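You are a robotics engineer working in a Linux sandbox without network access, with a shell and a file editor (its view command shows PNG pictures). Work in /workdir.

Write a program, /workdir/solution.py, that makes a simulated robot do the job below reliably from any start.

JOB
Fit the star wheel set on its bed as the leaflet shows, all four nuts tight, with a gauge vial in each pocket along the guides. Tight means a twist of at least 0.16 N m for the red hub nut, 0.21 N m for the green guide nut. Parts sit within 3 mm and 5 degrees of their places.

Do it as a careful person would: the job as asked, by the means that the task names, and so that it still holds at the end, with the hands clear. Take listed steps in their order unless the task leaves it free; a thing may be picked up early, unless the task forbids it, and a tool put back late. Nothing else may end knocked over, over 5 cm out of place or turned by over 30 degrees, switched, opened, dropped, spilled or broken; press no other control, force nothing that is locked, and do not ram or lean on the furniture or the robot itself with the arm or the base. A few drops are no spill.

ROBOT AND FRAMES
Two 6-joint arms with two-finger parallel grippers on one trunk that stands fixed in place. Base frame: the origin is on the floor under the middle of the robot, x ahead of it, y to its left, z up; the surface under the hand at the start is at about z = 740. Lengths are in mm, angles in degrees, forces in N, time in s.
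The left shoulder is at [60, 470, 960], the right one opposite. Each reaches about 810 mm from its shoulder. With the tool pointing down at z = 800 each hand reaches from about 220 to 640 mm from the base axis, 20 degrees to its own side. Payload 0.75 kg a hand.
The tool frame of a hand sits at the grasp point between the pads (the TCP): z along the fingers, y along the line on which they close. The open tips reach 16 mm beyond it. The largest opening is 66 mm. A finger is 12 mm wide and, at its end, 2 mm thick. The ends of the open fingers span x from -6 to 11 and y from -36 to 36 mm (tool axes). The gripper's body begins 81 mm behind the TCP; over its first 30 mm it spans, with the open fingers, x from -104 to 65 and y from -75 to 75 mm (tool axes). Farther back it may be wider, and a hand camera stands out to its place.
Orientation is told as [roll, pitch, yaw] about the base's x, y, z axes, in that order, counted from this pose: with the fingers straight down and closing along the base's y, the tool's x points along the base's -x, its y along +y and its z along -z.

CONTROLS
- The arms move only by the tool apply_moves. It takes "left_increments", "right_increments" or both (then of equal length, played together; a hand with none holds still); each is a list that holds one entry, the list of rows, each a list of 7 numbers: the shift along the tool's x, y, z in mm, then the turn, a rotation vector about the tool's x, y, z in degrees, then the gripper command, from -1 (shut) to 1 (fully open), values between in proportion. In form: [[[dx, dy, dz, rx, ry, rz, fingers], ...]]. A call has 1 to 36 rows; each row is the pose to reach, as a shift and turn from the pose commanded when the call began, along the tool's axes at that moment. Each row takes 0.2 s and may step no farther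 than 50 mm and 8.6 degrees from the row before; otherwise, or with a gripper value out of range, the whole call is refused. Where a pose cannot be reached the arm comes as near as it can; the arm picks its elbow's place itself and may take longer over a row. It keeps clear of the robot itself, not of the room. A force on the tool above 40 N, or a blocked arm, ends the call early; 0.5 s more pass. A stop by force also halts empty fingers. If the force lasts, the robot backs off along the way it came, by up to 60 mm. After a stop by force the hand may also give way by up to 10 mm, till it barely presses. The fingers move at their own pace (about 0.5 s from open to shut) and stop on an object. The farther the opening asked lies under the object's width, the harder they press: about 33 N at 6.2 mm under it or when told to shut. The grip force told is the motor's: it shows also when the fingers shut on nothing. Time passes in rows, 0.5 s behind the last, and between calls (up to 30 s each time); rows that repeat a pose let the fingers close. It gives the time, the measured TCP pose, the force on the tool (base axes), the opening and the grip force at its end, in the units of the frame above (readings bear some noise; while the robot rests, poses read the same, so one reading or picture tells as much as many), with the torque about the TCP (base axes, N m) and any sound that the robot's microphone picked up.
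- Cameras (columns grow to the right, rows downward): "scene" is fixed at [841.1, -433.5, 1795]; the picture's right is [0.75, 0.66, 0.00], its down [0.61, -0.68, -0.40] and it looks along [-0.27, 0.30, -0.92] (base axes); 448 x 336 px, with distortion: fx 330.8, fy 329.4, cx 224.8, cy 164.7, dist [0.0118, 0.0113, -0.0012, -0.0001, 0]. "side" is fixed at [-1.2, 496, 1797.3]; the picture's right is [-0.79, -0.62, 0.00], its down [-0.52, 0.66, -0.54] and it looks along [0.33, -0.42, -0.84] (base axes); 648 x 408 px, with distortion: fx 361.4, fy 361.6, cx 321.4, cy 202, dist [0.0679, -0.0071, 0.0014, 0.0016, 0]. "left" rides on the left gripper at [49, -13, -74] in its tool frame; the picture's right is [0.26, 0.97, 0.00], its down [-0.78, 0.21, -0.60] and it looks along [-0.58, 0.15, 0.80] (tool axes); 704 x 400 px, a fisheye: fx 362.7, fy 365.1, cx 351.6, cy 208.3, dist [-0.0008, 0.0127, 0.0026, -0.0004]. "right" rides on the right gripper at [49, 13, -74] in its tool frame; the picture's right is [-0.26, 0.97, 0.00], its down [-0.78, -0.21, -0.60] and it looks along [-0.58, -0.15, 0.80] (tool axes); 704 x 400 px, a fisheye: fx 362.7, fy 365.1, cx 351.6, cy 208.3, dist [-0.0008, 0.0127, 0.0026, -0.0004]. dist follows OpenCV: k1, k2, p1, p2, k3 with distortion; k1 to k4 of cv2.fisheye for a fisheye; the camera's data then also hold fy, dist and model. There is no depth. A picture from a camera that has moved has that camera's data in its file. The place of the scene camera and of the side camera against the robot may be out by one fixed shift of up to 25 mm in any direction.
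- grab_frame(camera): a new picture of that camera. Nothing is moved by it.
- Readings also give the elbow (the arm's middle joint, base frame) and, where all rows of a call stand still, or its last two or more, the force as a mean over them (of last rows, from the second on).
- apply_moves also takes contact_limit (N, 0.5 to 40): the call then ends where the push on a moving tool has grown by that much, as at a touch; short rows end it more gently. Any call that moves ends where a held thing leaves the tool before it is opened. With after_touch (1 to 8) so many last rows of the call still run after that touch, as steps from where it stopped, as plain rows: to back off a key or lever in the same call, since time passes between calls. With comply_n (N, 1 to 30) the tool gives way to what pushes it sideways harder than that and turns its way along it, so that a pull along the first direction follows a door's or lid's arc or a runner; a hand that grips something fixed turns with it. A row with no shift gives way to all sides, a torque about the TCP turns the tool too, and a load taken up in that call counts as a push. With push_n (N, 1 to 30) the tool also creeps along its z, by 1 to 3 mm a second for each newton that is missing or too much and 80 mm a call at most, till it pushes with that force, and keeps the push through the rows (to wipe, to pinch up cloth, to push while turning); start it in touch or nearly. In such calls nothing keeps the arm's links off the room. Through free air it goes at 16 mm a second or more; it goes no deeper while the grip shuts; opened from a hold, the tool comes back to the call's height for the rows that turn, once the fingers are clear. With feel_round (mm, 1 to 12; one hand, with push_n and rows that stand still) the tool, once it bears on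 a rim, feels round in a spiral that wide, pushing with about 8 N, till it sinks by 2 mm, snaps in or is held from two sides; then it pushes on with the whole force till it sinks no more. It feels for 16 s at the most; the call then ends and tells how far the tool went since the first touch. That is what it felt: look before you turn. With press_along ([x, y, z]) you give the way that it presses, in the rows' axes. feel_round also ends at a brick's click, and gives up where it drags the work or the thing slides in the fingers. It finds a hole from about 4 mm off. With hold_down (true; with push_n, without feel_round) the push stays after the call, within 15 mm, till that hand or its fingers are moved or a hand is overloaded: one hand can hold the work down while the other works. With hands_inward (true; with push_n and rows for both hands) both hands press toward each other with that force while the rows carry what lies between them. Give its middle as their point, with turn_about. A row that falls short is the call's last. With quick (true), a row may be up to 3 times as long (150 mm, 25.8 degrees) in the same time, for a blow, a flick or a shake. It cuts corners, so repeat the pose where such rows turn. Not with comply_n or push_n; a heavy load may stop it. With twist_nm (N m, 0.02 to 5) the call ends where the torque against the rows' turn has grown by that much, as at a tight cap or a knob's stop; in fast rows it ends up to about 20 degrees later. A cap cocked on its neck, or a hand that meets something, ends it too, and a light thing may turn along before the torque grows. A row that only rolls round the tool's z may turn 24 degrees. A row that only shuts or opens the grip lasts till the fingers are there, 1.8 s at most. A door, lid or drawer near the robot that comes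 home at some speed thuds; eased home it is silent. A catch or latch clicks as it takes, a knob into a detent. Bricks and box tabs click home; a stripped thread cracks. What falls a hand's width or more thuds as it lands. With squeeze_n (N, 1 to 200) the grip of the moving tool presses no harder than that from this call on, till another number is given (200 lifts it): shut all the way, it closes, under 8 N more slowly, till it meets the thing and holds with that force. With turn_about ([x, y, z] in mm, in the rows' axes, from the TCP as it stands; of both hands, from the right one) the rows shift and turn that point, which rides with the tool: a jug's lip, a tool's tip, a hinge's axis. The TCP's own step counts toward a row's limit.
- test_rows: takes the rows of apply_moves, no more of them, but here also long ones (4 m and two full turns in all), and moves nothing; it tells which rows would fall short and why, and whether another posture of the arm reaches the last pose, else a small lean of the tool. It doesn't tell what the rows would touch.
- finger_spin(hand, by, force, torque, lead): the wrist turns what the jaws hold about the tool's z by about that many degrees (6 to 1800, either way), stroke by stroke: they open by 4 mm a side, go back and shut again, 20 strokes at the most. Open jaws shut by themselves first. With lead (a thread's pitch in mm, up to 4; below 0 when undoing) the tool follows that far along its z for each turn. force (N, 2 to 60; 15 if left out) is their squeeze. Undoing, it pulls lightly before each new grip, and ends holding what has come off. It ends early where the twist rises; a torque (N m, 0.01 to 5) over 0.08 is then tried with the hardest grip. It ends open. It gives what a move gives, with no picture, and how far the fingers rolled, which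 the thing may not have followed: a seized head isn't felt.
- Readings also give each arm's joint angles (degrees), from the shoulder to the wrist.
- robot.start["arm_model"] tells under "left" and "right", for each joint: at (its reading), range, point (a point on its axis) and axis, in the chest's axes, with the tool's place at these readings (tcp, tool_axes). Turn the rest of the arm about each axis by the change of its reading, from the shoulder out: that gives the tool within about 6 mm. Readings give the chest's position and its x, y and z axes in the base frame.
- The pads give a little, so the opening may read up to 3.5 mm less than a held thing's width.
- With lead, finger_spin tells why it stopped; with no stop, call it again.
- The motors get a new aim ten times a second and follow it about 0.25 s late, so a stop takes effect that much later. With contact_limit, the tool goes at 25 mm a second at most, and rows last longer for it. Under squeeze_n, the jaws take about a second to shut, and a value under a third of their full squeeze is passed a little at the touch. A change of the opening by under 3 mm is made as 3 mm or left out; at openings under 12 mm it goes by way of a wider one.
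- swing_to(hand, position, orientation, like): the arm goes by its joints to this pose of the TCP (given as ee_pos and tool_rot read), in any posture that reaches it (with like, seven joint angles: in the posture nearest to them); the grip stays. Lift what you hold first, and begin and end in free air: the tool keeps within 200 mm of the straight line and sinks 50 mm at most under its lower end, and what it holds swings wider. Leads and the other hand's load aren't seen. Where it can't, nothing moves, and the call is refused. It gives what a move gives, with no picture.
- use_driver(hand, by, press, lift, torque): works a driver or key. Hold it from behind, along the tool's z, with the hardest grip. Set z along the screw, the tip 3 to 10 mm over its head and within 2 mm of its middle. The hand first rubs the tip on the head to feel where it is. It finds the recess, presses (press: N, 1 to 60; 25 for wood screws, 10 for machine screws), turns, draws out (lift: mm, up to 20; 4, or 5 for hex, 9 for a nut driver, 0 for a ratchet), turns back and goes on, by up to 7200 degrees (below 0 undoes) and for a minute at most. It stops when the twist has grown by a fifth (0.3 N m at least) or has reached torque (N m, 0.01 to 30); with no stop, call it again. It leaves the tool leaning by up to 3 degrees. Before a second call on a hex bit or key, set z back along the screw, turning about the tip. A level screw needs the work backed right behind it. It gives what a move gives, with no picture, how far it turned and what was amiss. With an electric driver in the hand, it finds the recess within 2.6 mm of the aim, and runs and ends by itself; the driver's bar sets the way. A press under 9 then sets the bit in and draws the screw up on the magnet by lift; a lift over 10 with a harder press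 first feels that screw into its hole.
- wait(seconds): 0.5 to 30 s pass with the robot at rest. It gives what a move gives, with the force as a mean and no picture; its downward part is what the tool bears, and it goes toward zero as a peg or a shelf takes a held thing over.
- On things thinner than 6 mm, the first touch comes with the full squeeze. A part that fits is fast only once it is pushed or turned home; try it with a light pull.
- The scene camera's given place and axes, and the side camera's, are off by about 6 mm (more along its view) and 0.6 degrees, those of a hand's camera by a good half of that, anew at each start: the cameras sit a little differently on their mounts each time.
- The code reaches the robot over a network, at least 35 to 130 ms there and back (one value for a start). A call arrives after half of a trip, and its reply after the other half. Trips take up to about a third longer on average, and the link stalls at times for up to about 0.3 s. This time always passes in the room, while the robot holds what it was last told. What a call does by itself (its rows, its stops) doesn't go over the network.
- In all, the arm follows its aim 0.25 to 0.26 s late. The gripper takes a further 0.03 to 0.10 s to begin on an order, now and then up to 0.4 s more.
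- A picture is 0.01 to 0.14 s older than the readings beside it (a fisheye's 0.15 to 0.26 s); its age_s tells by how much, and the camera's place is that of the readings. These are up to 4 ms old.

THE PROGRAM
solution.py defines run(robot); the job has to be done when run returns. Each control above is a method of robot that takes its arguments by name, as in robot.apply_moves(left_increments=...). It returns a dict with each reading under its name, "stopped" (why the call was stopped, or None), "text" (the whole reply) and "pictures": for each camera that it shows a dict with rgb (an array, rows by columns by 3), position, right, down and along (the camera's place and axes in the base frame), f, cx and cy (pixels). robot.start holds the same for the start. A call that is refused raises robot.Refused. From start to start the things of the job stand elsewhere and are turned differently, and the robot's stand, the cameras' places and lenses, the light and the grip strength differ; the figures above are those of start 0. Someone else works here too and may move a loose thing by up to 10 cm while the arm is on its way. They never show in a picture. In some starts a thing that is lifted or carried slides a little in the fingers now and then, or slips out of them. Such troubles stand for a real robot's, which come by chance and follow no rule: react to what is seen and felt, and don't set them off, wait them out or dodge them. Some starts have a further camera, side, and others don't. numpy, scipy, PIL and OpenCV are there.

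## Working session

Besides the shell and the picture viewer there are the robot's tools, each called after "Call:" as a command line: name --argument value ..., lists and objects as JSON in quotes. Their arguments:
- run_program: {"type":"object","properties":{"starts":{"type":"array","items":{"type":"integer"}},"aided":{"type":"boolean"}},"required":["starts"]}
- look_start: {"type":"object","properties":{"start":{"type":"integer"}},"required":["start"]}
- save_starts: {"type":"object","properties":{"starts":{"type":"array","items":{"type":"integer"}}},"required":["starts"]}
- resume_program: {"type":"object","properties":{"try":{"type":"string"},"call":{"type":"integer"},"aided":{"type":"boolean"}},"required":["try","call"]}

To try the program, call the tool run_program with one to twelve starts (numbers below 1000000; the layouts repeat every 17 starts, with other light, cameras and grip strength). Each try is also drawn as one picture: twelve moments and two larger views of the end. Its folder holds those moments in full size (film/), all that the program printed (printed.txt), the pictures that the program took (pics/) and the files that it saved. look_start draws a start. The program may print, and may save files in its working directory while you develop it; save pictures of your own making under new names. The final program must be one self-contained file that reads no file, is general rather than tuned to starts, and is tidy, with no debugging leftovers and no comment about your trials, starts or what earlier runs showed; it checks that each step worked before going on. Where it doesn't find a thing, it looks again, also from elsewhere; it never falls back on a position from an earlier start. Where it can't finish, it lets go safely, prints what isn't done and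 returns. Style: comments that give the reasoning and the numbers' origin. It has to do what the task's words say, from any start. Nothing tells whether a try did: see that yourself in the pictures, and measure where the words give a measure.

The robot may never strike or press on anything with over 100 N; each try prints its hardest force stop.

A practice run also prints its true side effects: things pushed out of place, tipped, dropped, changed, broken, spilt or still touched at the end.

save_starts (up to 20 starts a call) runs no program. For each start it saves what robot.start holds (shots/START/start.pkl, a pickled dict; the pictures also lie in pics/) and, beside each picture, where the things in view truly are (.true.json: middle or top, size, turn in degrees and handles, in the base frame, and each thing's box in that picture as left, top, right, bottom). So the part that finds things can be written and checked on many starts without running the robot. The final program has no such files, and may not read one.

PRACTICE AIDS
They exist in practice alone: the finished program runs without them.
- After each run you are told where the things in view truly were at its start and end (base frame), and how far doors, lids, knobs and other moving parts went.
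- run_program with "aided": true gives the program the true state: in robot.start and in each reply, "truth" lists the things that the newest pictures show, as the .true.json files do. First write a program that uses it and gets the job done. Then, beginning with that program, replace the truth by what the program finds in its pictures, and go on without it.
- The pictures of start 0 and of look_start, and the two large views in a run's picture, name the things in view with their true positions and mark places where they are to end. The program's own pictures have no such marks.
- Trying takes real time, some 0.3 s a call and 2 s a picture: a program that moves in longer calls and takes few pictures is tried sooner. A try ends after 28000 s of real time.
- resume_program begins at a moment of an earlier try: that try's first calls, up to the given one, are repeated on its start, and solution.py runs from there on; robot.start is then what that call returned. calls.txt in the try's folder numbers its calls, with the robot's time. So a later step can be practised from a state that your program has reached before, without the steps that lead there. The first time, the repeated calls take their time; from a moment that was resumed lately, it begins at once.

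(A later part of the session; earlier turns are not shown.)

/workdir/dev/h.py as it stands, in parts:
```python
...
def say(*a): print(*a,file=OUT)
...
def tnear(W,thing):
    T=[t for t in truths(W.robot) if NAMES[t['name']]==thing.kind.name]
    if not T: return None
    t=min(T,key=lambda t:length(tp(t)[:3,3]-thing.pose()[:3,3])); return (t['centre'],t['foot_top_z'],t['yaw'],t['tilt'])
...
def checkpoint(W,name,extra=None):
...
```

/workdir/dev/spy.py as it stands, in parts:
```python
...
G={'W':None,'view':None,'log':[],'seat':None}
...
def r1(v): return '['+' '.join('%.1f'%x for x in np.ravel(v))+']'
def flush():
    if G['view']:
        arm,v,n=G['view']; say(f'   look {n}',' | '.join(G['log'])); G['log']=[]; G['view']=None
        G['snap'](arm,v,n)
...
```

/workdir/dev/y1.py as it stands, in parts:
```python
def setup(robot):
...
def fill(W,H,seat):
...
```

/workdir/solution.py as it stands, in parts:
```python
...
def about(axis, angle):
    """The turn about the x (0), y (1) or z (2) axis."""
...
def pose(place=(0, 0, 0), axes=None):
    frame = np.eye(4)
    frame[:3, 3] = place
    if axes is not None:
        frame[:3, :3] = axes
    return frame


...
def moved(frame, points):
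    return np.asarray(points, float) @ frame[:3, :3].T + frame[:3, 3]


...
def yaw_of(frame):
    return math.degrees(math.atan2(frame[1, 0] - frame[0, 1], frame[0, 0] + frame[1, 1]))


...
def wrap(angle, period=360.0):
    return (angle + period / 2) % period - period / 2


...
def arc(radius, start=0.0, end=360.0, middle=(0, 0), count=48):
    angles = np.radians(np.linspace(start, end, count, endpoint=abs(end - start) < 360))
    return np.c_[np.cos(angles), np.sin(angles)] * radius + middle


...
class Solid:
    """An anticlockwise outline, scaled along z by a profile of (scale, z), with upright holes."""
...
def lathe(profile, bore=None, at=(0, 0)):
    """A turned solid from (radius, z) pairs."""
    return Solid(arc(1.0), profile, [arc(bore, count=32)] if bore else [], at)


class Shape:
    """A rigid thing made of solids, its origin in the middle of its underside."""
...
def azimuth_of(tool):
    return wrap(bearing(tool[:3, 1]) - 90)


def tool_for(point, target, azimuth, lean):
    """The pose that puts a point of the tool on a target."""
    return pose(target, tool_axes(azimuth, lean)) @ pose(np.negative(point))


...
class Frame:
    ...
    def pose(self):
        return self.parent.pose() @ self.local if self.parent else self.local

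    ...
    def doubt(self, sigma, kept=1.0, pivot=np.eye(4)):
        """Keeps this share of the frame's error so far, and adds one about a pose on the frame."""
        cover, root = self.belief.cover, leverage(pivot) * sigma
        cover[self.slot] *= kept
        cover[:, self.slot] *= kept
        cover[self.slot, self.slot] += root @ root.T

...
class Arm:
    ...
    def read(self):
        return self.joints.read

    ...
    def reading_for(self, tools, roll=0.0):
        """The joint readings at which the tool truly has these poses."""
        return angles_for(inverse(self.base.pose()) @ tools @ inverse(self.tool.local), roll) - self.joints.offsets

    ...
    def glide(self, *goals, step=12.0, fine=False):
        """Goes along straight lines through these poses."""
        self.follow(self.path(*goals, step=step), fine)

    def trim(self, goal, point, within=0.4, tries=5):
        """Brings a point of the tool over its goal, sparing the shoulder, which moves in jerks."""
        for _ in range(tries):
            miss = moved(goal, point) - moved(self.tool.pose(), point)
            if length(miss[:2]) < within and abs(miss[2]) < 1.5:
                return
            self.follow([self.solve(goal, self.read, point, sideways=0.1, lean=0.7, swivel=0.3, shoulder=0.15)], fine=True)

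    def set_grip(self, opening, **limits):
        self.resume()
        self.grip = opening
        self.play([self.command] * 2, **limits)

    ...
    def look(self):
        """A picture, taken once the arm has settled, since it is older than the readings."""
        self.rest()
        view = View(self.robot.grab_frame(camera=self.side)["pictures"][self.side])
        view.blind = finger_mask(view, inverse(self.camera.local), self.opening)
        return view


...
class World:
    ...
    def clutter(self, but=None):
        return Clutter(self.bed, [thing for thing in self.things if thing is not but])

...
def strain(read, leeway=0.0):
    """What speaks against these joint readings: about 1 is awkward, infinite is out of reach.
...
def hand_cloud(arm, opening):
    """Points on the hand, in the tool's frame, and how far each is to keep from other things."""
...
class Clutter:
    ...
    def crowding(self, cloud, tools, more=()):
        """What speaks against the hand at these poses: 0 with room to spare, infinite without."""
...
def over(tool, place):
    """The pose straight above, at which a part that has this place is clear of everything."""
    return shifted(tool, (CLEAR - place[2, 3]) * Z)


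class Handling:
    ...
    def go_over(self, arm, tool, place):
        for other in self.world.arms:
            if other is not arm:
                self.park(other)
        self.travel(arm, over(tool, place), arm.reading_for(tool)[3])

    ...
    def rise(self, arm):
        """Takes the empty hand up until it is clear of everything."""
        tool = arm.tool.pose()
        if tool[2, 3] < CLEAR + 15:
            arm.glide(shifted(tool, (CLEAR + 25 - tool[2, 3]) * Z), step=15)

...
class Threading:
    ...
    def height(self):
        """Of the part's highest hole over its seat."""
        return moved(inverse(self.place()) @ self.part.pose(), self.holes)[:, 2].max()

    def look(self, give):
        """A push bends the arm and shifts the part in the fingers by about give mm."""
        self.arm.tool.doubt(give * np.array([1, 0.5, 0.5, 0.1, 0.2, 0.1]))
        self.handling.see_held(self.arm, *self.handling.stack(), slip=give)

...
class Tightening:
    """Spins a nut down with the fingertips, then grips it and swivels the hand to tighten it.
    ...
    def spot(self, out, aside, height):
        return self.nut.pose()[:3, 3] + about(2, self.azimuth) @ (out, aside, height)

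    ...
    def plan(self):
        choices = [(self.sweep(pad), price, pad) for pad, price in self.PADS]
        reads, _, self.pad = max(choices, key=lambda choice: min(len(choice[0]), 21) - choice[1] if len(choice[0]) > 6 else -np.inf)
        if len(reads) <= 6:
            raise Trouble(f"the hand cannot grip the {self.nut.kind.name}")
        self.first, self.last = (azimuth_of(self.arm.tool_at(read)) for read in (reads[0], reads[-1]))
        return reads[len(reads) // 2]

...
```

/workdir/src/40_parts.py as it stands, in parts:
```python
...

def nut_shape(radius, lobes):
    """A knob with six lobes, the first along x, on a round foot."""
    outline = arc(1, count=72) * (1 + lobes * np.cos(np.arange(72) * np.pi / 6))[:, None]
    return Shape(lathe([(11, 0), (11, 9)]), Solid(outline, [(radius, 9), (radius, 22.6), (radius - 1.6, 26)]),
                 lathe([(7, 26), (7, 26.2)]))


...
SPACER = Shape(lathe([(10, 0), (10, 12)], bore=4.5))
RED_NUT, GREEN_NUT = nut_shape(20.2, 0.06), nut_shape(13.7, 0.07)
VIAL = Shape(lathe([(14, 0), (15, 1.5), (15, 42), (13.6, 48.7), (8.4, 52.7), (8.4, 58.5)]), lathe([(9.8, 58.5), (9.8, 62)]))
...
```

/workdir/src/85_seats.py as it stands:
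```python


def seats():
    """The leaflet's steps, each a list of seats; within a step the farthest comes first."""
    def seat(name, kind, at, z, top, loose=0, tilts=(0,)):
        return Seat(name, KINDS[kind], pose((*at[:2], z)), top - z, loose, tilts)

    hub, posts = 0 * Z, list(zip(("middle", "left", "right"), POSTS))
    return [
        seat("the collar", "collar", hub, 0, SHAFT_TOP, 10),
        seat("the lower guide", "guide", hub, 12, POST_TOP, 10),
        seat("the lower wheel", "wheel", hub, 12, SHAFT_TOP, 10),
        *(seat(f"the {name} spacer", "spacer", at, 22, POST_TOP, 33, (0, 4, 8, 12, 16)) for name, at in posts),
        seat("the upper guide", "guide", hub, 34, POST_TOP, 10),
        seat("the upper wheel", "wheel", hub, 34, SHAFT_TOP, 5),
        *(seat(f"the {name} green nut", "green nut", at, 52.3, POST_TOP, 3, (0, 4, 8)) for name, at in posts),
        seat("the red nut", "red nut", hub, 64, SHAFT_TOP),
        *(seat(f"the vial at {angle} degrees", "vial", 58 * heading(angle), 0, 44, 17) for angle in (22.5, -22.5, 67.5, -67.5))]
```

```bash
cd /workdir && python - <<'E'
p='src/40_parts.py'; s=open(p).read()
a=s.index("def nut_shape"); b=s.index("WHEEL =")
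s=s[:a]+'''def nut_shape(radius, bevel):
    """A knob with six lobes, the first along x, on a round foot; its top is bevelled from a height."""
    outline = arc(1, count=72) * (1 + 0.07 * np.cos(np.arange(72) * np.pi / 6))[:, None]
    return Shape(lathe([(10.6, 0), (10.6, 8.1)]), lathe([(6.9, 26), (6.9, 26.2)]),
                 Solid(outline, [(radius - 1.4, 8.1), (radius, 9.8), (radius, bevel), (radius - 1.8, 26)]))


'''+s[b:]
s=s.replace("nut_shape(20.2, 0.06), nut_shape(13.7, 0.07)","nut_shape(20.2, 24.2), nut_shape(13.7, 22.6)")
open(p,'w').write(s)
p='src/85_seats.py'; s=open(p).read()
s=s.replace("at, 52.3,","at, 51.5,"); open(p,'w').write(s)
E
cat > dev/y3.py <<'E'

def tr(W,p):
    t=tnear(W,p); return (t[1][0],t[2],t[3]) if t else (0,0,0)
TIP=np.array((3.3,0,15.3))
def rubbing(W,H,nut,plan):
    T=Tightening(H,nut); arm=T.arm; r=nut.kind.radius; cloud=hand_cloud(arm,T.open); clutter=W.clutter(nut)
    def at(out,aside,lean,z=17): return tool_for(TIP,T.spot(out,aside,z),T.azimuth,lean)
    def price(out,lean):
        q=arm.reading_for(at(out,0,lean)); c=strain(q)+strain(arm.reading_for(over(at(0,0,lean),nut.pose())))*.3
        return c-out*.6+(np.inf if q[4]<14 else 0)+(clutter.crowding(cloud,[at(out,0,lean),at(out,10,lean),at(-r,10,lean)]) if np.isfinite(c) else 0)
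    out,lean=min(((o,l) for o in range(-6,11,2) for l in range(32,64,2)),key=lambda a:price(*a))
    H.go_over(arm,at(-r-4,0,lean),nut.pose()); arm.set_grip(T.open)
    for z in (40,17): arm.glide(at(-r-4,0,lean,z),step=6); T.look()
    flush(); say('RUB',nut.kind.name,out,lean,price(out,lean),arm.reading_for(at(out,0,lean)),tr(W,nut)); still=0; total=0
    def where(): return r1(about(2,-T.azimuth)@(moved(arm.tool.pose(),TIP)-nut.pose()[:3,3]))+' f'+r1(about(2,-T.azimuth)@arm.force)
    for k in range(60):
        cycles,pre=plan[min(k,len(plan)-1)]; a=tr(W,nut)
        legs=[at(-r-3,0,lean),at(out,0,lean),at(out,4+pre,lean),at(out,4+pre,lean),at(-r-3,4+pre,lean)]
        if k<3:
            for g in (legs[:2],legs[2:4],legs[4:]): arm.glide(*g,step=7); say('    ',where(),tr(W,nut))
        else: arm.glide(*legs*cycles,step=7)
        nut.doubt((0,0,.25*cycles,0,0,0)); ok=T.look(); G['log']=[x for x in G['log'] if 'N ' in x][-1:]; flush(); b=tr(W,nut); d=(a[1]-b[1]+20)%360-20; total+=d
        say(f'  b n{W.robot.n} t{W.robot.t:.0f} c{cycles} p{pre} turned {d:.0f} ({total:.0f}) {b} {ok} z {nut.local[2,3]:.1f} yaw {wrap(yaw_of(nut.pose())-b[1]-30,60):.0f}',where())
        still=still+1 if abs(d)<3 and k>=len(plan) else 0
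        if still>=2: break
    H.rise(arm)
def phases(W,H,nut):
    T=Tightening(H,nut); arm=T.arm
    for pad,sq in (((3.3,0,10),200),((0,0,15.3),200),((0,0,18.5),200),((3.3,0,10),12)):
        def at(a,z=20): return tool_for(pad,T.spot(0,0,z),T.azimuth+a,45 if pad[2]<12 else 55)
        H.go_over(arm,at(30),nut.pose()); arm.set_grip(T.open); arm.glide(at(30,40)); T.look(); arm.glide(at(30),step=5); arm.trim(at(30),pad); G['log']=[]; flush()
        arm.set_grip(0,squeeze_n=sq); say('PHASE',pad,sq,W.robot.last[arm.side+'_gripper_force'],tr(W,nut)); o=[]
        for a in range(30,-41,-5):
            arm.glide(at(a),fine=True); y=tr(W,nut)[1]
            o.append(f'{(y-azimuth_of(arm.tool.pose()))%60:.0f}/{y:.0f}/{arm.torque[2]:.2f}/{arm.opening}')
        say('   phase/yaw/tz/w',' '.join(o)); arm.set_grip(T.open); H.rise(arm)
@guarded
def run(robot):
    W,H=setup(robot)
    for k in (8,9):
        try:
            nut=fill(W,H,seats()[k]); checkpoint(W,f'on{k}')
            rubbing(W,H,nut,[(1,3),(1,6),(1,10),(1,3),(1,6),(1,10),(2,7)]); checkpoint(W,f'down{k}')
        except Trouble as e: flush(); say('TROUBLE',e); return
    phases(W,H,nut)
E
python tools/build.py dev/h.py dev/x0.py dev/spy.py dev/y1.py dev/y3.py; python -c "import ast;ast.parse(open('solution.py').read())"
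```

```text
(no output)
```

Call:
run_program --starts '[0,2,4]' --aided true

```text
start 0: the program ran to its end; ended at 969 s after 484 calls; force stops 1, the hardest at 53 N; side effects: sw nut0 is still touched; picture: runs/031_start0/film.png
truly, at the start (base frame, mm): shaft collar middle [287.0, -154.0, 746.0], turned 94.0 degrees; star wheel middle [683.0, -195.0, 751.0], turned -70.0 degrees; curved guide middle [414.0, 450.0, 745.0], turned -73.0 degrees; star wheel middle [649.0, -406.0, 751.0], turned 135.0 degrees; curved guide middle [684.0, 322.0, 745.0], turned -122.0 degrees; post spacer middle [333.0, -308.0, 746.0], turned -112.0 degrees; post spacer middle [429.0, -203.0, 746.0], turned -170.0 degrees; post spacer middle [556.0, -228.0, 746.0], turned -33.0 degrees; gauge vial middle [427.0, 144.0, 771.0], turned 156.0 degrees; gauge vial middle [460.0, 27.0, 771.0], turned 142.0 degrees; gauge vial middle [404.0, -92.0, 771.0], turned -32.0 degrees; gauge vial middle [460.0, -133.0, 771.0], turned 108.0 degrees; red hub nut middle [516.0, -287.0, 753.0], turned -178.0 degrees; green guide nut middle [465.0, 196.0, 753.0], turned -85.0 degrees; green guide nut middle [503.0, 301.0, 753.0], turned 154.0 degrees; green guide nut middle [407.0, 260.0, 753.0], turned 110.0 degrees
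truly, at the end (base frame, mm): shaft collar middle [287.0, -154.0, 746.0], turned 94.0 degrees; star wheel middle [683.0, -195.0, 751.0], turned -70.0 degrees; curved guide middle [414.0, 450.0, 745.0], turned -73.0 degrees; star wheel middle [649.0, -406.0, 751.0], turned 135.0 degrees; curved guide middle [684.0, 322.0, 745.0], turned -122.0 degrees; post spacer middle [333.0, -308.0, 746.0], turned -112.0 degrees; post spacer middle [429.0, -203.0, 746.0], turned -170.0 degrees; post spacer middle [556.0, -228.0, 746.0], turned -33.0 degrees; gauge vial middle [427.0, 144.0, 771.0], turned 156.0 degrees; gauge vial middle [460.0, 27.0, 771.0], turned 142.0 degrees; gauge vial middle [404.0, -92.0, 771.0], turned -32.0 degrees; gauge vial middle [460.0, -133.0, 771.0], turned 108.0 degrees; red hub nut middle [516.0, -287.0, 753.0], turned -178.0 degrees; green guide nut middle [614.0, 117.0, 809.0], turned -93.0 degrees; green guide nut middle [503.0, 301.0, 753.0], turned 154.0 degrees; green guide nut middle [702.0, 30.0, 809.0], turned 170.0 degrees

start 2: the program ran to its end; ended at 992 s after 480 calls; force stops 0; side effects: none; picture: runs/031_start2/film.png
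truly, at the start (base frame, mm): shaft collar middle [372.0, -394.0, 746.0], turned 147.0 degrees; star wheel middle [702.0, -208.0, 751.0], turned -75.0 degrees; curved guide middle [572.0, 274.0, 745.0], turned -92.0 degrees; star wheel middle [672.0, -354.0, 751.0], turned -141.0 degrees; curved guide middle [725.0, 305.0, 745.0], turned -89.0 degrees; post spacer middle [560.0, -148.0, 746.0], turned -178.0 degrees; post spacer middle [474.0, -159.0, 746.0], turned 88.0 degrees; post spacer middle [514.0, -270.0, 746.0], turned 13.0 degrees; gauge vial middle [520.0, -207.0, 771.0], turned -124.0 degrees; gauge vial middle [353.0, 273.0, 771.0], turned 54.0 degrees; gauge vial middle [387.0, -216.0, 771.0], turned -93.0 degrees; gauge vial middle [516.0, -435.0, 771.0], turned 109.0 degrees; red hub nut middle [382.0, 88.0, 753.0], turned -94.0 degrees; green guide nut middle [405.0, 445.0, 753.0], turned -54.0 degrees; green guide nut middle [468.0, 64.0, 753.0], turned -7.0 degrees; green guide nut middle [349.0, 193.0, 753.0], turned -72.0 degrees
truly, at the end (base frame, mm): shaft collar middle [372.0, -394.0, 746.0], turned 147.0 degrees; star wheel middle [702.0, -208.0, 751.0], turned -75.0 degrees; curved guide middle [572.0, 274.0, 745.0], turned -92.0 degrees; star wheel middle [672.0, -354.0, 751.0], turned -141.0 degrees; curved guide middle [725.0, 305.0, 745.0], turned -89.0 degrees; post spacer middle [560.0, -148.0, 746.0], turned -178.0 degrees; post spacer middle [474.0, -159.0, 746.0], turned 88.0 degrees; post spacer middle [514.0, -270.0, 746.0], turned 13.0 degrees; gauge vial middle [520.0, -207.0, 771.0], turned -124.0 degrees; gauge vial middle [353.0, 273.0, 771.0], turned 54.0 degrees; gauge vial middle [387.0, -216.0, 771.0], turned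 -93.0 degrees; gauge vial middle [516.0, -435.0, 771.0], turned 109.0 degrees; red hub nut middle [382.0, 88.0, 753.0], turned -94.0 degrees; green guide nut middle [405.0, 445.0, 753.0], turned -54.0 degrees; green guide nut middle [702.0, 30.0, 812.0], turned -179.0 degrees; green guide nut middle [614.0, 117.0, 809.0], turned -36.0 degrees

start 4: the program ran to its end; ended at 502 s after 312 calls; force stops 1, the hardest at 47 N; side effects: sw nut1 is still touched; picture: runs/031_start4/film.png
truly, at the start (base frame, mm): shaft collar middle [458.0, 223.0, 746.0], turned 94.0 degrees; star wheel middle [701.0, -238.0, 751.0], turned -97.0 degrees; curved guide middle [519.0, 360.0, 745.0], turned -9.0 degrees; star wheel middle [584.0, -287.0, 751.0], turned -133.0 degrees; curved guide middle [713.0, 311.0, 745.0], turned -93.0 degrees; post spacer middle [447.0, -41.0, 746.0], turned 74.0 degrees; post spacer middle [392.0, -329.0, 746.0], turned 3.0 degrees; post spacer middle [455.0, -324.0, 746.0], turned 127.0 degrees; gauge vial middle [611.0, 198.0, 771.0], turned 125.0 degrees; gauge vial middle [392.0, -190.0, 771.0], turned -29.0 degrees; gauge vial middle [506.0, -145.0, 771.0], turned -77.0 degrees; gauge vial middle [478.0, -90.0, 771.0], turned 117.0 degrees; red hub nut middle [358.0, 28.0, 753.0], turned -173.0 degrees; green guide nut middle [542.0, 227.0, 753.0], turned 21.0 degrees; green guide nut middle [334.0, 94.0, 753.0], turned 26.0 degrees; green guide nut middle [333.0, 293.0, 753.0], turned -80.0 degrees
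truly, at the end (base frame, mm): shaft collar middle [458.0, 223.0, 746.0], turned 94.0 degrees; star wheel middle [701.0, -238.0, 751.0], turned -97.0 degrees; curved guide middle [519.0, 360.0, 745.0], turned -9.0 degrees; star wheel middle [584.0, -287.0, 751.0], turned -133.0 degrees; curved guide middle [713.0, 311.0, 745.0], turned -93.0 degrees; post spacer middle [447.0, -41.0, 746.0], turned 74.0 degrees; post spacer middle [392.0, -329.0, 746.0], turned 3.0 degrees; post spacer middle [455.0, -324.0, 746.0], turned 127.0 degrees; gauge vial middle [611.0, 198.0, 771.0], turned 125.0 degrees; gauge vial middle [392.0, -190.0, 771.0], turned -29.0 degrees; gauge vial middle [506.0, -145.0, 771.0], turned -77.0 degrees; gauge vial middle [478.0, -90.0, 771.0], turned 117.0 degrees; red hub nut middle [358.0, 28.0, 753.0], turned -173.0 degrees; green guide nut middle [702.0, 30.0, 816.0], turned -7.0 degrees; green guide nut middle [614.0, 117.0, 809.0], turned 27.0 degrees; green guide nut middle [333.0, 293.0, 753.0], turned -80.0 degrees
```

```bash
cd /workdir && for s in 0 2 4; do echo START $s; awk '/^RUB/{print; k=0} /^  b /{k++; if(k<=7) printf "%s/%s/%s ",$5,$7,$9; else printf "%s ",$7; last=$0} /^checkpoint down/{print ""; print last} /^PHASE|phase\/|STOP|SHORT|TROUBLE/{print} /^     \[/{if(k<2)print}' runs/031_start$s/out.txt | cut -c1-420; done
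```

```text
START 0
RUB green nut 4 60 -0.6498510788953922 [-32.39  69.37  35.38  -8.83  14.73   2.58] (803.0, 148.0, 0)
     [3.4 -0.3 17.5] f[-10.0 -1.2 1.7] (803.0, 148.0, 0)
     [4.7 5.8 18.4] f[-10.2 -3.1 1.9] (803.0, 148.0, 0)
     [-17.9 7.6 17.8] f[9.0 2.8 -4.0] (803.0, 141.0, 0)
p3/7/(803.0,      [5.2 -2.7 19.6] f[-7.9 -1.9 1.5] (803.0, 141.0, 0)
     [2.6 5.9 12.4] f[10.1 -0.5 -4.2] (803.0, 141.0, 0)
     [-17.9 11.0 18.4] f[6.6 1.0 -3.6] (803.0, 129.0, 0)
p6/12/(803.0, p10/14/(803.0, p3/14/(803.0, p6/8/(803.0, p10/33/(803.0, p7/54/(803.0, 46 28 44 49 27 42 32 32 44 25 44 32 40 53 29 36 49 32 42 53 42 24 52 30 36 36 29 48 45 29 50 30 36 50 40 35 47 32 39 48 28 43 49 37 32 49 19 44 45 26 49 17 1 
  b n282 t636 c2 p7 turned 1 (2138) (796.0, 170.0, 0) True z 44.5 yaw -0 [-18.5 11.6 17.6] f[6.9 3.7 -4.3]
RUB green nut 10 32 -5.994861852142124 [-30.29  49.81  59.76  -6.9   37.99   0.78] (803.0, -93.0, 0)
     [10.1 -1.5 17.4] f[-7.4 0.6 0.9] (803.0, -93.0, 0)
     [9.4 6.0 14.1] f[2.7 0.4 1.5] (803.0, -93.0, 0)
     [-17.4 7.3 15.9] f[8.3 0.4 -2.5] (803.0, -100.0, 0)
p3/7/(803.0,      [9.4 -1.0 16.6] f[-7.7 -0.4 0.5] (803.0, -100.0, 0)
     [10.1 5.3 16.3] f[-8.5 -2.2 0.1] (803.0, -100.0, 0)
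     [-19.0 9.6 15.9] f[7.9 0.1 -1.5] (803.0, -131.0, 0)
p6/31/(803.0, p10/49/(803.0, p3/32/(803.0, p6/26/(803.0, p10/66/(803.0, p7/109/(802.0, 115 123 120 120 121 121 115 119 117 117 119 108 91 105 108 81 23 1 2 
  b n405 t878 c2 p7 turned 2 (2146) (796.0, -79.0, 0) True z 44.6 yaw -1 [-18.4 11.2 17.5] f[7.0 1.1 -1.3]
PHASE (3.3, 0, 10) 200 32.4 (796.0, -79.0, 0)
   phase/yaw/tz/w 43/-79/0.04/27.5 48/-79/0.11/26.9 54/-79/0.01/25.8 58/-79/0.20/25.0 59/-83/0.27/24.6 60/-87/0.33/24.6 59/-92/0.28/24.6 3/-93/0.73/24.8 8/-93/0.94/25.8 13/-93/0.90/26.7 19/-93/0.34/27.7 24/-93/0.35/28.2 29/-93/0.51/28.5 34/-93/0.49/28.5 39/-93/0.28/28.2
PHASE (0, 0, 15.3) 200 33.2 (796.0, -93.0, 0)
   phase/yaw/tz/w 29/-93/0.02/28.2 33/-93/0.20/27.5 39/-93/0.40/26.2 44/-93/0.22/25.8 49/-93/0.23/25.6 54/-93/0.21/25.3 58/-93/0.26/24.8 60/-93/0.08/24.8 1/-93/0.08/25.0 3/-93/0.27/25.3 4/-93/0.42/25.8 8/-93/0.25/27.4 10/-93/0.30/27.8 35/-93/0.04/23.4 40/-93/0.15/22.2
PHASE (0, 0, 18.5) 200 32.9 (796.0, -93.0, 0)
  STOP 484 stopped in row 2 (left hand): the force on the tool passed its limit at 53 N (the readings are from after the stop); the commanded pose is now the measured one
START 2
RUB green nut 2 58 0.2522122504978681 [-33.82  68.79  35.77  -1.79  15.57  -4.76] (803.0, 24.0, 0)
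     [1.5 -0.3 16.6] f[-12.0 -0.2 1.8] (803.0, 24.0, 0)
     [1.8 5.6 17.7] f[-12.0 -0.9 1.0] (803.0, 24.0, 0)
     [-18.2 7.4 17.4] f[11.7 0.0 -3.3] (803.0, 21.0, 0)
p3/3/(803.0,      [1.0 -1.2 17.0] f[-11.2 -0.9 1.7] (803.0, 21.0, 0)
     [1.8 5.4 17.1] f[-10.7 -3.1 1.2] (803.0, 21.0, 0)
     [-17.6 9.9 16.5] f[11.3 1.4 -3.4] (803.0, 13.0, 0)
p6/8/(803.0, p10/9/(803.0, p3/4/(803.0, p6/11/(803.0, p10/32/(803.0, p7/15/(803.0, 13 34 15 34 22 9 38 18 27 28 11 30 20 8 28 25 10 39 12 13 37 11 15 38 13 36 17 12 34 15 23 33 8 22 31 14 37 12 11 40 11 12 36 13 42 16 46 13 17 35 12 39 16 
  b n286 t645 c2 p7 turned 16 (1283) (799.0, -179.0, 0) True z 47.4 yaw 1 [-18.7 11.8 16.6] f[10.3 1.6 -3.5]
RUB green nut 10 32 -5.998292672573584 [-31.82  49.52  60.78  -2.48  35.83  -4.25] (803.0, -36.0, 0)
     [8.9 0.3 16.1] f[-8.3 -0.7 0.8] (803.0, -36.0, 0)
     [11.2 5.7 17.4] f[-3.5 -0.2 0.7] (803.0, -36.0, 0)
     [-18.4 7.2 15.7] f[5.6 0.9 -1.4] (803.0, -58.0, 0)
p3/22/(803.0,      [8.7 -0.3 17.1] f[-7.8 -0.4 0.3] (803.0, -58.0, 0)
     [9.4 4.1 16.9] f[-5.7 -2.7 -0.8] (803.0, -58.0, 0)
     [-18.0 10.5 15.7] f[8.6 0.1 -1.4] (803.0, -92.0, 0)
p6/34/(803.0, p10/33/(803.0, p3/25/(803.0, p6/23/(803.0, p10/64/(803.0, p7/103/(802.0, 74 102 82 97 79 108 75 106 76 108 111 81 104 75 102 77 100 80 106 75 20 1 0 
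  b n426 t928 c2 p7 turned 0 (2143) (796.0, -19.0, 0) True z 44.7 yaw -1 [-18.1 10.0 16.0] f[8.4 0.4 -2.7]
PHASE (3.3, 0, 10) 200 27.0 (796.0, -19.0, 0)
   phase/yaw/tz/w 44/-19/-0.17/27.5 48/-19/0.10/27.0 54/-19/-0.11/25.8 58/-19/0.20/25.2 59/-23/0.26/24.8 60/-27/0.31/24.8 1/-31/0.33/24.7 1/-36/0.44/24.8 5/-36/0.69/25.7 10/-36/0.44/26.5 16/-36/0.36/27.5 21/-36/0.47/28.1 26/-36/0.54/28.4 31/-36/0.43/28.6 36/-36/0.22/28.2
PHASE (0, 0, 15.3) 200 27.0 (796.0, -36.0, 0)
  STOP 480 stopped in row 12 (left hand): the held thing left the tool; the commanded pose is now the measured one
START 4
RUB green nut -4 60 4.211068926826864 [-35.33  69.17  36.57   3.63  14.72  -0.26] (803.0, 20.0, 0)
     [-4.8 -0.1 16.1] f[-12.0 -0.1 1.1] (803.0, 20.0, 0)
     [-4.2 6.1 16.1] f[-11.1 -0.4 0.9] (803.0, 20.0, 0)
     [-17.2 7.1 19.5] f[11.5 0.1 -4.0] (803.0, 20.0, 0)
p3/0/(803.0,      [-4.6 -1.2 16.6] f[-11.4 0.2 2.3] (803.0, 20.0, 0)
     [-3.9 6.5 16.7] f[-6.6 -1.9 1.4] (803.0, 20.0, 0)
     [-17.6 10.1 19.8] f[10.9 -0.4 -3.0] (803.0, 14.0, 0)
p6/6/(803.0, p10/9/(803.0, p3/0/(803.0, p6/1/(803.0, p10/7/(803.0, p7/2/(803.0, 1 1 
  b n102 t145 c2 p7 turned 1 (27) (803.0, -7.0, 0) True z 51.7 yaw -3 [-17.4 11.2 19.5] f[11.3 -0.2 -2.8]
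RUB green nut 10 32 -5.99925624928285 [-33.34  51.61  56.99   2.59  39.78   0.67] (803.0, 28.0, 0)
     [9.6 -0.6 16.2] f[-8.6 0.3 0.4] (803.0, 28.0, 0)
     [10.1 6.0 16.1] f[-7.0 0.0 0.9] (803.0, 28.0, 0)
     [-18.0 7.5 17.7] f[7.6 -0.3 -1.3] (803.0, 25.0, 0)
p3/3/(803.0,      [9.1 -0.1 15.8] f[-7.6 -0.4 0.8] (803.0, 25.0, 0)
     [9.5 6.1 16.1] f[-8.4 -1.5 0.4] (803.0, 25.0, 0)
     [-17.7 10.3 18.4] f[8.0 -0.3 -1.3] (803.0, 4.0, 0)
p6/21/(803.0, p10/45/(803.0, p3/33/(803.0, p6/37/(803.0, p10/60/(803.0, p7/67/(803.0, 102 116 77 114 97 84 97 85 113 116 77 105 76 104 115 76 107 78 110 24 2 1 
  b n238 t414 c2 p7 turned 1 (2142) (796.0, 46.0, 0) True z 44.5 yaw -1 [-18.1 10.6 17.8] f[7.5 0.3 -1.0]
PHASE (3.3, 0, 10) 200 23.9 (796.0, 46.0, 0)
   phase/yaw/tz/w 48/46/0.02/26.8 54/46/0.00/25.9 58/46/0.22/25.1 59/42/0.22/24.9 0/38/0.20/24.8 1/34/0.35/24.9 1/29/0.34/24.9 3/27/0.43/25.5 9/27/0.50/26.5 14/27/0.48/27.4 19/27/0.49/28.1 24/27/0.49/28.5 29/27/0.42/28.6 34/27/0.37/28.5 39/27/0.27/28.2
PHASE (0, 0, 15.3) 200 23.7 (796.0, 28.0, 0)
   phase/yaw/tz/w 31/28/0.10/28.1 35/28/0.06/27.7 39/27/0.35/26.4 45/28/0.10/26.0 51/28/0.11/25.6 55/28/0.12/25.2 58/27/0.36/24.9 59/27/0.20/24.9 2/27/0.33/25.1 4/27/0.28/25.9 19/27/0.41/26.8 24/27/0.24/27.2 31/28/0.03/26.6 34/27/0.11/25.4 39/27/0.19/24.4
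PHASE (0, 0, 18.5) 200 23.7 (796.0, 28.0, 0)
  STOP 312 stopped in row 2 (left hand): the force on the tool passed its limit at 47 N (the readings are from after the stop); the commanded pose is now the measured one
```

```bash
cd /workdir && ls && wc -l src/* dev/h.py dev/x0.py dev/spy.py dev/y*.py && cat src/00_head* src/10_geometry* src/20_shapes*
```

```text
dev
old
pics
runs
shots
solution.py
src
start0
tools
view
   13 src/00_head.py
  101 src/10_geometry.py
  109 src/20_shapes.py
  193 src/30_vision.py
   82 src/40_parts.py
   66 src/45_kinematics.py
   88 src/50_belief.py
  228 src/60_arm.py
   89 src/70_world.py
   80 src/75_room.py
  177 src/80_plans.py
   18 src/85_seats.py
  135 src/90_handling.py
  105 src/92_threading.py
   94 src/94_tightening.py
   58 dev/h.py
   25 dev/x0.py
   77 dev/spy.py
   38 dev/y1.py
    3 dev/y2.py
   45 dev/y3.py
 1824 total
"""Fits the star wheel set on its bed."""
import math
from collections import namedtuple
from functools import cached_property

import cv2
import numpy as np
from scipy.linalg import eigh
from scipy.ndimage import maximum_filter1d
from scipy.optimize import lsq_linear
from scipy.spatial.transform import Rotation


# ---------------------------------------------------------------------------------------------
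# Frames.  A pose is a 4 x 4 matrix, lengths are in mm and angles in degrees.
# ---------------------------------------------------------------------------------------------

X, Y, Z = np.eye(3)
TOOL_DOWN = np.diag([-1.0, 1.0, -1.0])  # the tool's axes at roll = pitch = yaw = 0


def turn(vector):
    return Rotation.from_rotvec(vector, degrees=True).as_matrix()


def turn_of(matrix):
    return Rotation.from_matrix(matrix).as_rotvec(degrees=True)


def about(axis, angle):
    """The turn about the x (0), y (1) or z (2) axis."""
    c, s = math.cos(math.radians(angle)), math.sin(math.radians(angle))
    i, j = (axis + 1) % 3, (axis + 2) % 3
    matrix = np.eye(3)
    matrix[i, i], matrix[i, j], matrix[j, i], matrix[j, j] = c, -s, s, c
    return matrix


def pose(place=(0, 0, 0), axes=None):
    frame = np.eye(4)
    frame[:3, 3] = place
    if axes is not None:
        frame[:3, :3] = axes
    return frame


def upright(x, y, z, yaw=0.0):
    return pose((x, y, z), about(2, yaw))


def inverse(frame):
    return pose(-frame[:3, :3].T @ frame[:3, 3], frame[:3, :3].T)


def moved(frame, points):
    return np.asarray(points, float) @ frame[:3, :3].T + frame[:3, 3]


def shifted(frames, by):
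    """Poses moved along the outer frame's axes."""
    frames = np.array(frames)
    frames[..., :3, 3] += by
    return frames


def between(first, last, share):
    way = gap(last, first) * share
    return pose(first[:3, 3] + way[:3], turn(way[3:]) @ first[:3, :3])


def nudge(six):
    """The pose of a shift (first three numbers) and a rotation vector (last three)."""
    return pose(six[:3], turn(six[3:]))


def gap(goal, now):
    """The shift and the turn, in the outer frame's axes, that lead from one pose to another."""
    return np.r_[goal[:3, 3] - now[:3, 3], turn_of(goal[:3, :3] @ now[:3, :3].T)]


def leverage(frame):
    """How small shifts and turns in a pose's own axes shift and turn the outer frame (6 x 6)."""
    axes, arm = frame[:3, :3], frame[:3, 3]
    return np.block([[axes, np.radians(np.cross(arm, axes.T)).T], [0 * axes, axes]])


def yaw_of(frame):
    return math.degrees(math.atan2(frame[1, 0] - frame[0, 1], frame[0, 0] + frame[1, 1]))


def tilt_of(frame):
    return math.degrees(math.acos(np.clip(frame[2, 2], -1, 1)))


def bearing(vector):
    return math.degrees(math.atan2(vector[1], vector[0]))


def heading(angle):
    return about(2, angle)[:, 0]


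def wrap(angle, period=360.0):
    return (angle + period / 2) % period - period / 2


def unit(vectors):
    return vectors / (np.linalg.norm(vectors, axis=-1, keepdims=True) + 1e-12)


def length(vector):
    return float(np.linalg.norm(vector))


# ---------------------------------------------------------------------------------------------
# Solids: their edges as a camera sees them, and what they hide.
# ---------------------------------------------------------------------------------------------

def arc(radius, start=0.0, end=360.0, middle=(0, 0), count=48):
    angles = np.radians(np.linspace(start, end, count, endpoint=abs(end - start) < 360))
    return np.c_[np.cos(angles), np.sin(angles)] * radius + middle


def box(x0, x1, y0, y1):
    return np.array([(x0, y0), (x1, y0), (x1, y1), (x0, y1)], float)


def level(outline, z):
    return np.c_[outline, np.full(len(outline), z)]


def wall(rings, spacing):
    """Samples of the edges of a wall through rising rings: point, step, both faces' normals."""
    rings = np.array(rings)
    ahead = np.roll(rings, -1, 1)
    faces = unit(np.cross(ahead[:-1] + ahead[1:] - rings[:-1] - rings[1:], rings[1:] + ahead[1:] - rings[:-1] - ahead[:-1]))
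    cap = np.tile(Z, (1, rings.shape[1], 1))
    capped = np.concatenate([-cap, faces, cap])
    around = np.concatenate([rings, ahead - rings, capped[:-1], capped[1:]], 2).reshape(-1, 12)
    upward = np.concatenate([rings[:-1], rings[1:] - rings[:-1], np.roll(faces, 1, 1), faces], 2).reshape(-1, 12)
    edges = np.vstack([around, upward])
    counts = np.ceil(np.linalg.norm(edges[:, 3:6], axis=1) / spacing).astype(int)
    samples = np.repeat(edges, counts, 0)
    samples[:, 3:6] /= np.repeat(counts, counts)[:, None]
    samples[:, :3] += samples[:, 3:6] * (np.concatenate([np.arange(n) for n in counts]) + 0.5)[:, None]
    return samples


class Solid:
    """An anticlockwise outline, scaled along z by a profile of (scale, z), with upright holes."""

    CELL = 0.25  # of the raster that tells how far a point lies from the outline
    RIM = 40  # that raster's border, in cells

    def __init__(self, outline, profile, holes=(), at=(0, 0), spacing=1.0):
        self.at = np.array([*at, 0.0])
        self.scales, self.heights = np.array(profile, float).T
        self.size = self.scales.max()
        walls = [wall([level(outline * scale, z) for scale, z in profile], spacing)]
        walls += [wall([level(hole[::-1], z) for z in self.heights[[0, -1]]], spacing) for hole in holes]
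        self.edges = np.vstack(walls)
        self.edges[:, :3] += self.at
        self.low = np.r_[outline.min(0) * self.size, self.heights[0]]
        self.high = np.r_[outline.max(0) * self.size, self.heights[-1]]
        self.corner = self.low[:2] - self.RIM * self.CELL
        cells = ((self.high[:2] - self.low[:2]) / self.CELL).astype(int) + 2 * self.RIM
        mask = np.zeros(cells[::-1], np.uint8)
        for k, line in enumerate([outline * self.size, *holes]):
            cv2.fillPoly(mask, [np.round((line - self.corner) / self.CELL * 16).astype(np.int32)], int(k == 0), shift=4)
        self.field = self.CELL * (cv2.distanceTransform(1 - mask, cv2.DIST_L2, 5) - cv2.distanceTransform(mask, cv2.DIST_L2, 5))

    def distance(self, points):
        """About how far points lie outside the solid (below 0: inside)."""
        points = points - self.at
        scale = np.interp(points[..., 2], self.heights, self.scales) / self.size
        cell = (points[..., :2] / scale[..., None] - self.corner) / self.CELL
        kept = np.clip(cell, 0, np.array(self.field.shape[::-1]) - 1)
        index = (kept + 0.5).astype(int)
        aside = scale * (self.field[index[..., 1], index[..., 0]] + self.CELL * np.linalg.norm(cell - kept, axis=-1))
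        above = np.maximum(self.heights[0] - points[..., 2], points[..., 2] - self.heights[-1])
        return np.where((aside > 0) & (above > 0), np.hypot(aside, above), np.maximum(aside, above))

    def hides(self, eye, points):
        """Whether the solid lies between the eye and each point."""
        way = eye - points
        safe = np.where(np.abs(way) < 1e-9, 1e-9, way)
        ends = np.stack([(self.low + self.at - points) / safe, (self.high + self.at - points) / safe])
        enter, leave = np.maximum(ends.min(0).max(1), 0), np.minimum(ends.max(0).min(1), 1)
        hidden = enter < leave
        if hidden.any():
            steps = np.linspace(enter[hidden], leave[hidden], 20, axis=1)[..., None]
            hidden[hidden] = (self.distance(points[hidden, None] + way[hidden, None] * steps) < -0.5).any(1)
        return hidden


def lathe(profile, bore=None, at=(0, 0)):
    """A turned solid from (radius, z) pairs."""
    return Solid(arc(1.0), profile, [arc(bore, count=32)] if bore else [], at)


class Shape:
    """A rigid thing made of solids, its origin in the middle of its underside."""

    SHARP = math.cos(math.radians(50))  # flatter creases show too faintly to be relied on

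    def __init__(self, *solids):
        self.solids = solids
        self.edges = np.vstack([solid.edges for solid in solids])
        self.sharp = (self.edges[:, 6:9] * self.edges[:, 9:12]).sum(1) < self.SHARP

    def contours(self, eye):
        """Points and steps of the outlines and creases that face the eye."""
        sight = eye - self.edges[:, :3]
        first, second = (self.edges[:, 6:9] * sight).sum(1) > 0, (self.edges[:, 9:12] * sight).sum(1) > 0
        return self.edges[(first != second) | (self.sharp & first), :6]

    def hides(self, eye, points):
        return np.any([solid.hides(eye, points) for solid in self.solids], 0)

    def distance(self, points):
        return np.min([solid.distance(points) for solid in self.solids], 0)
```

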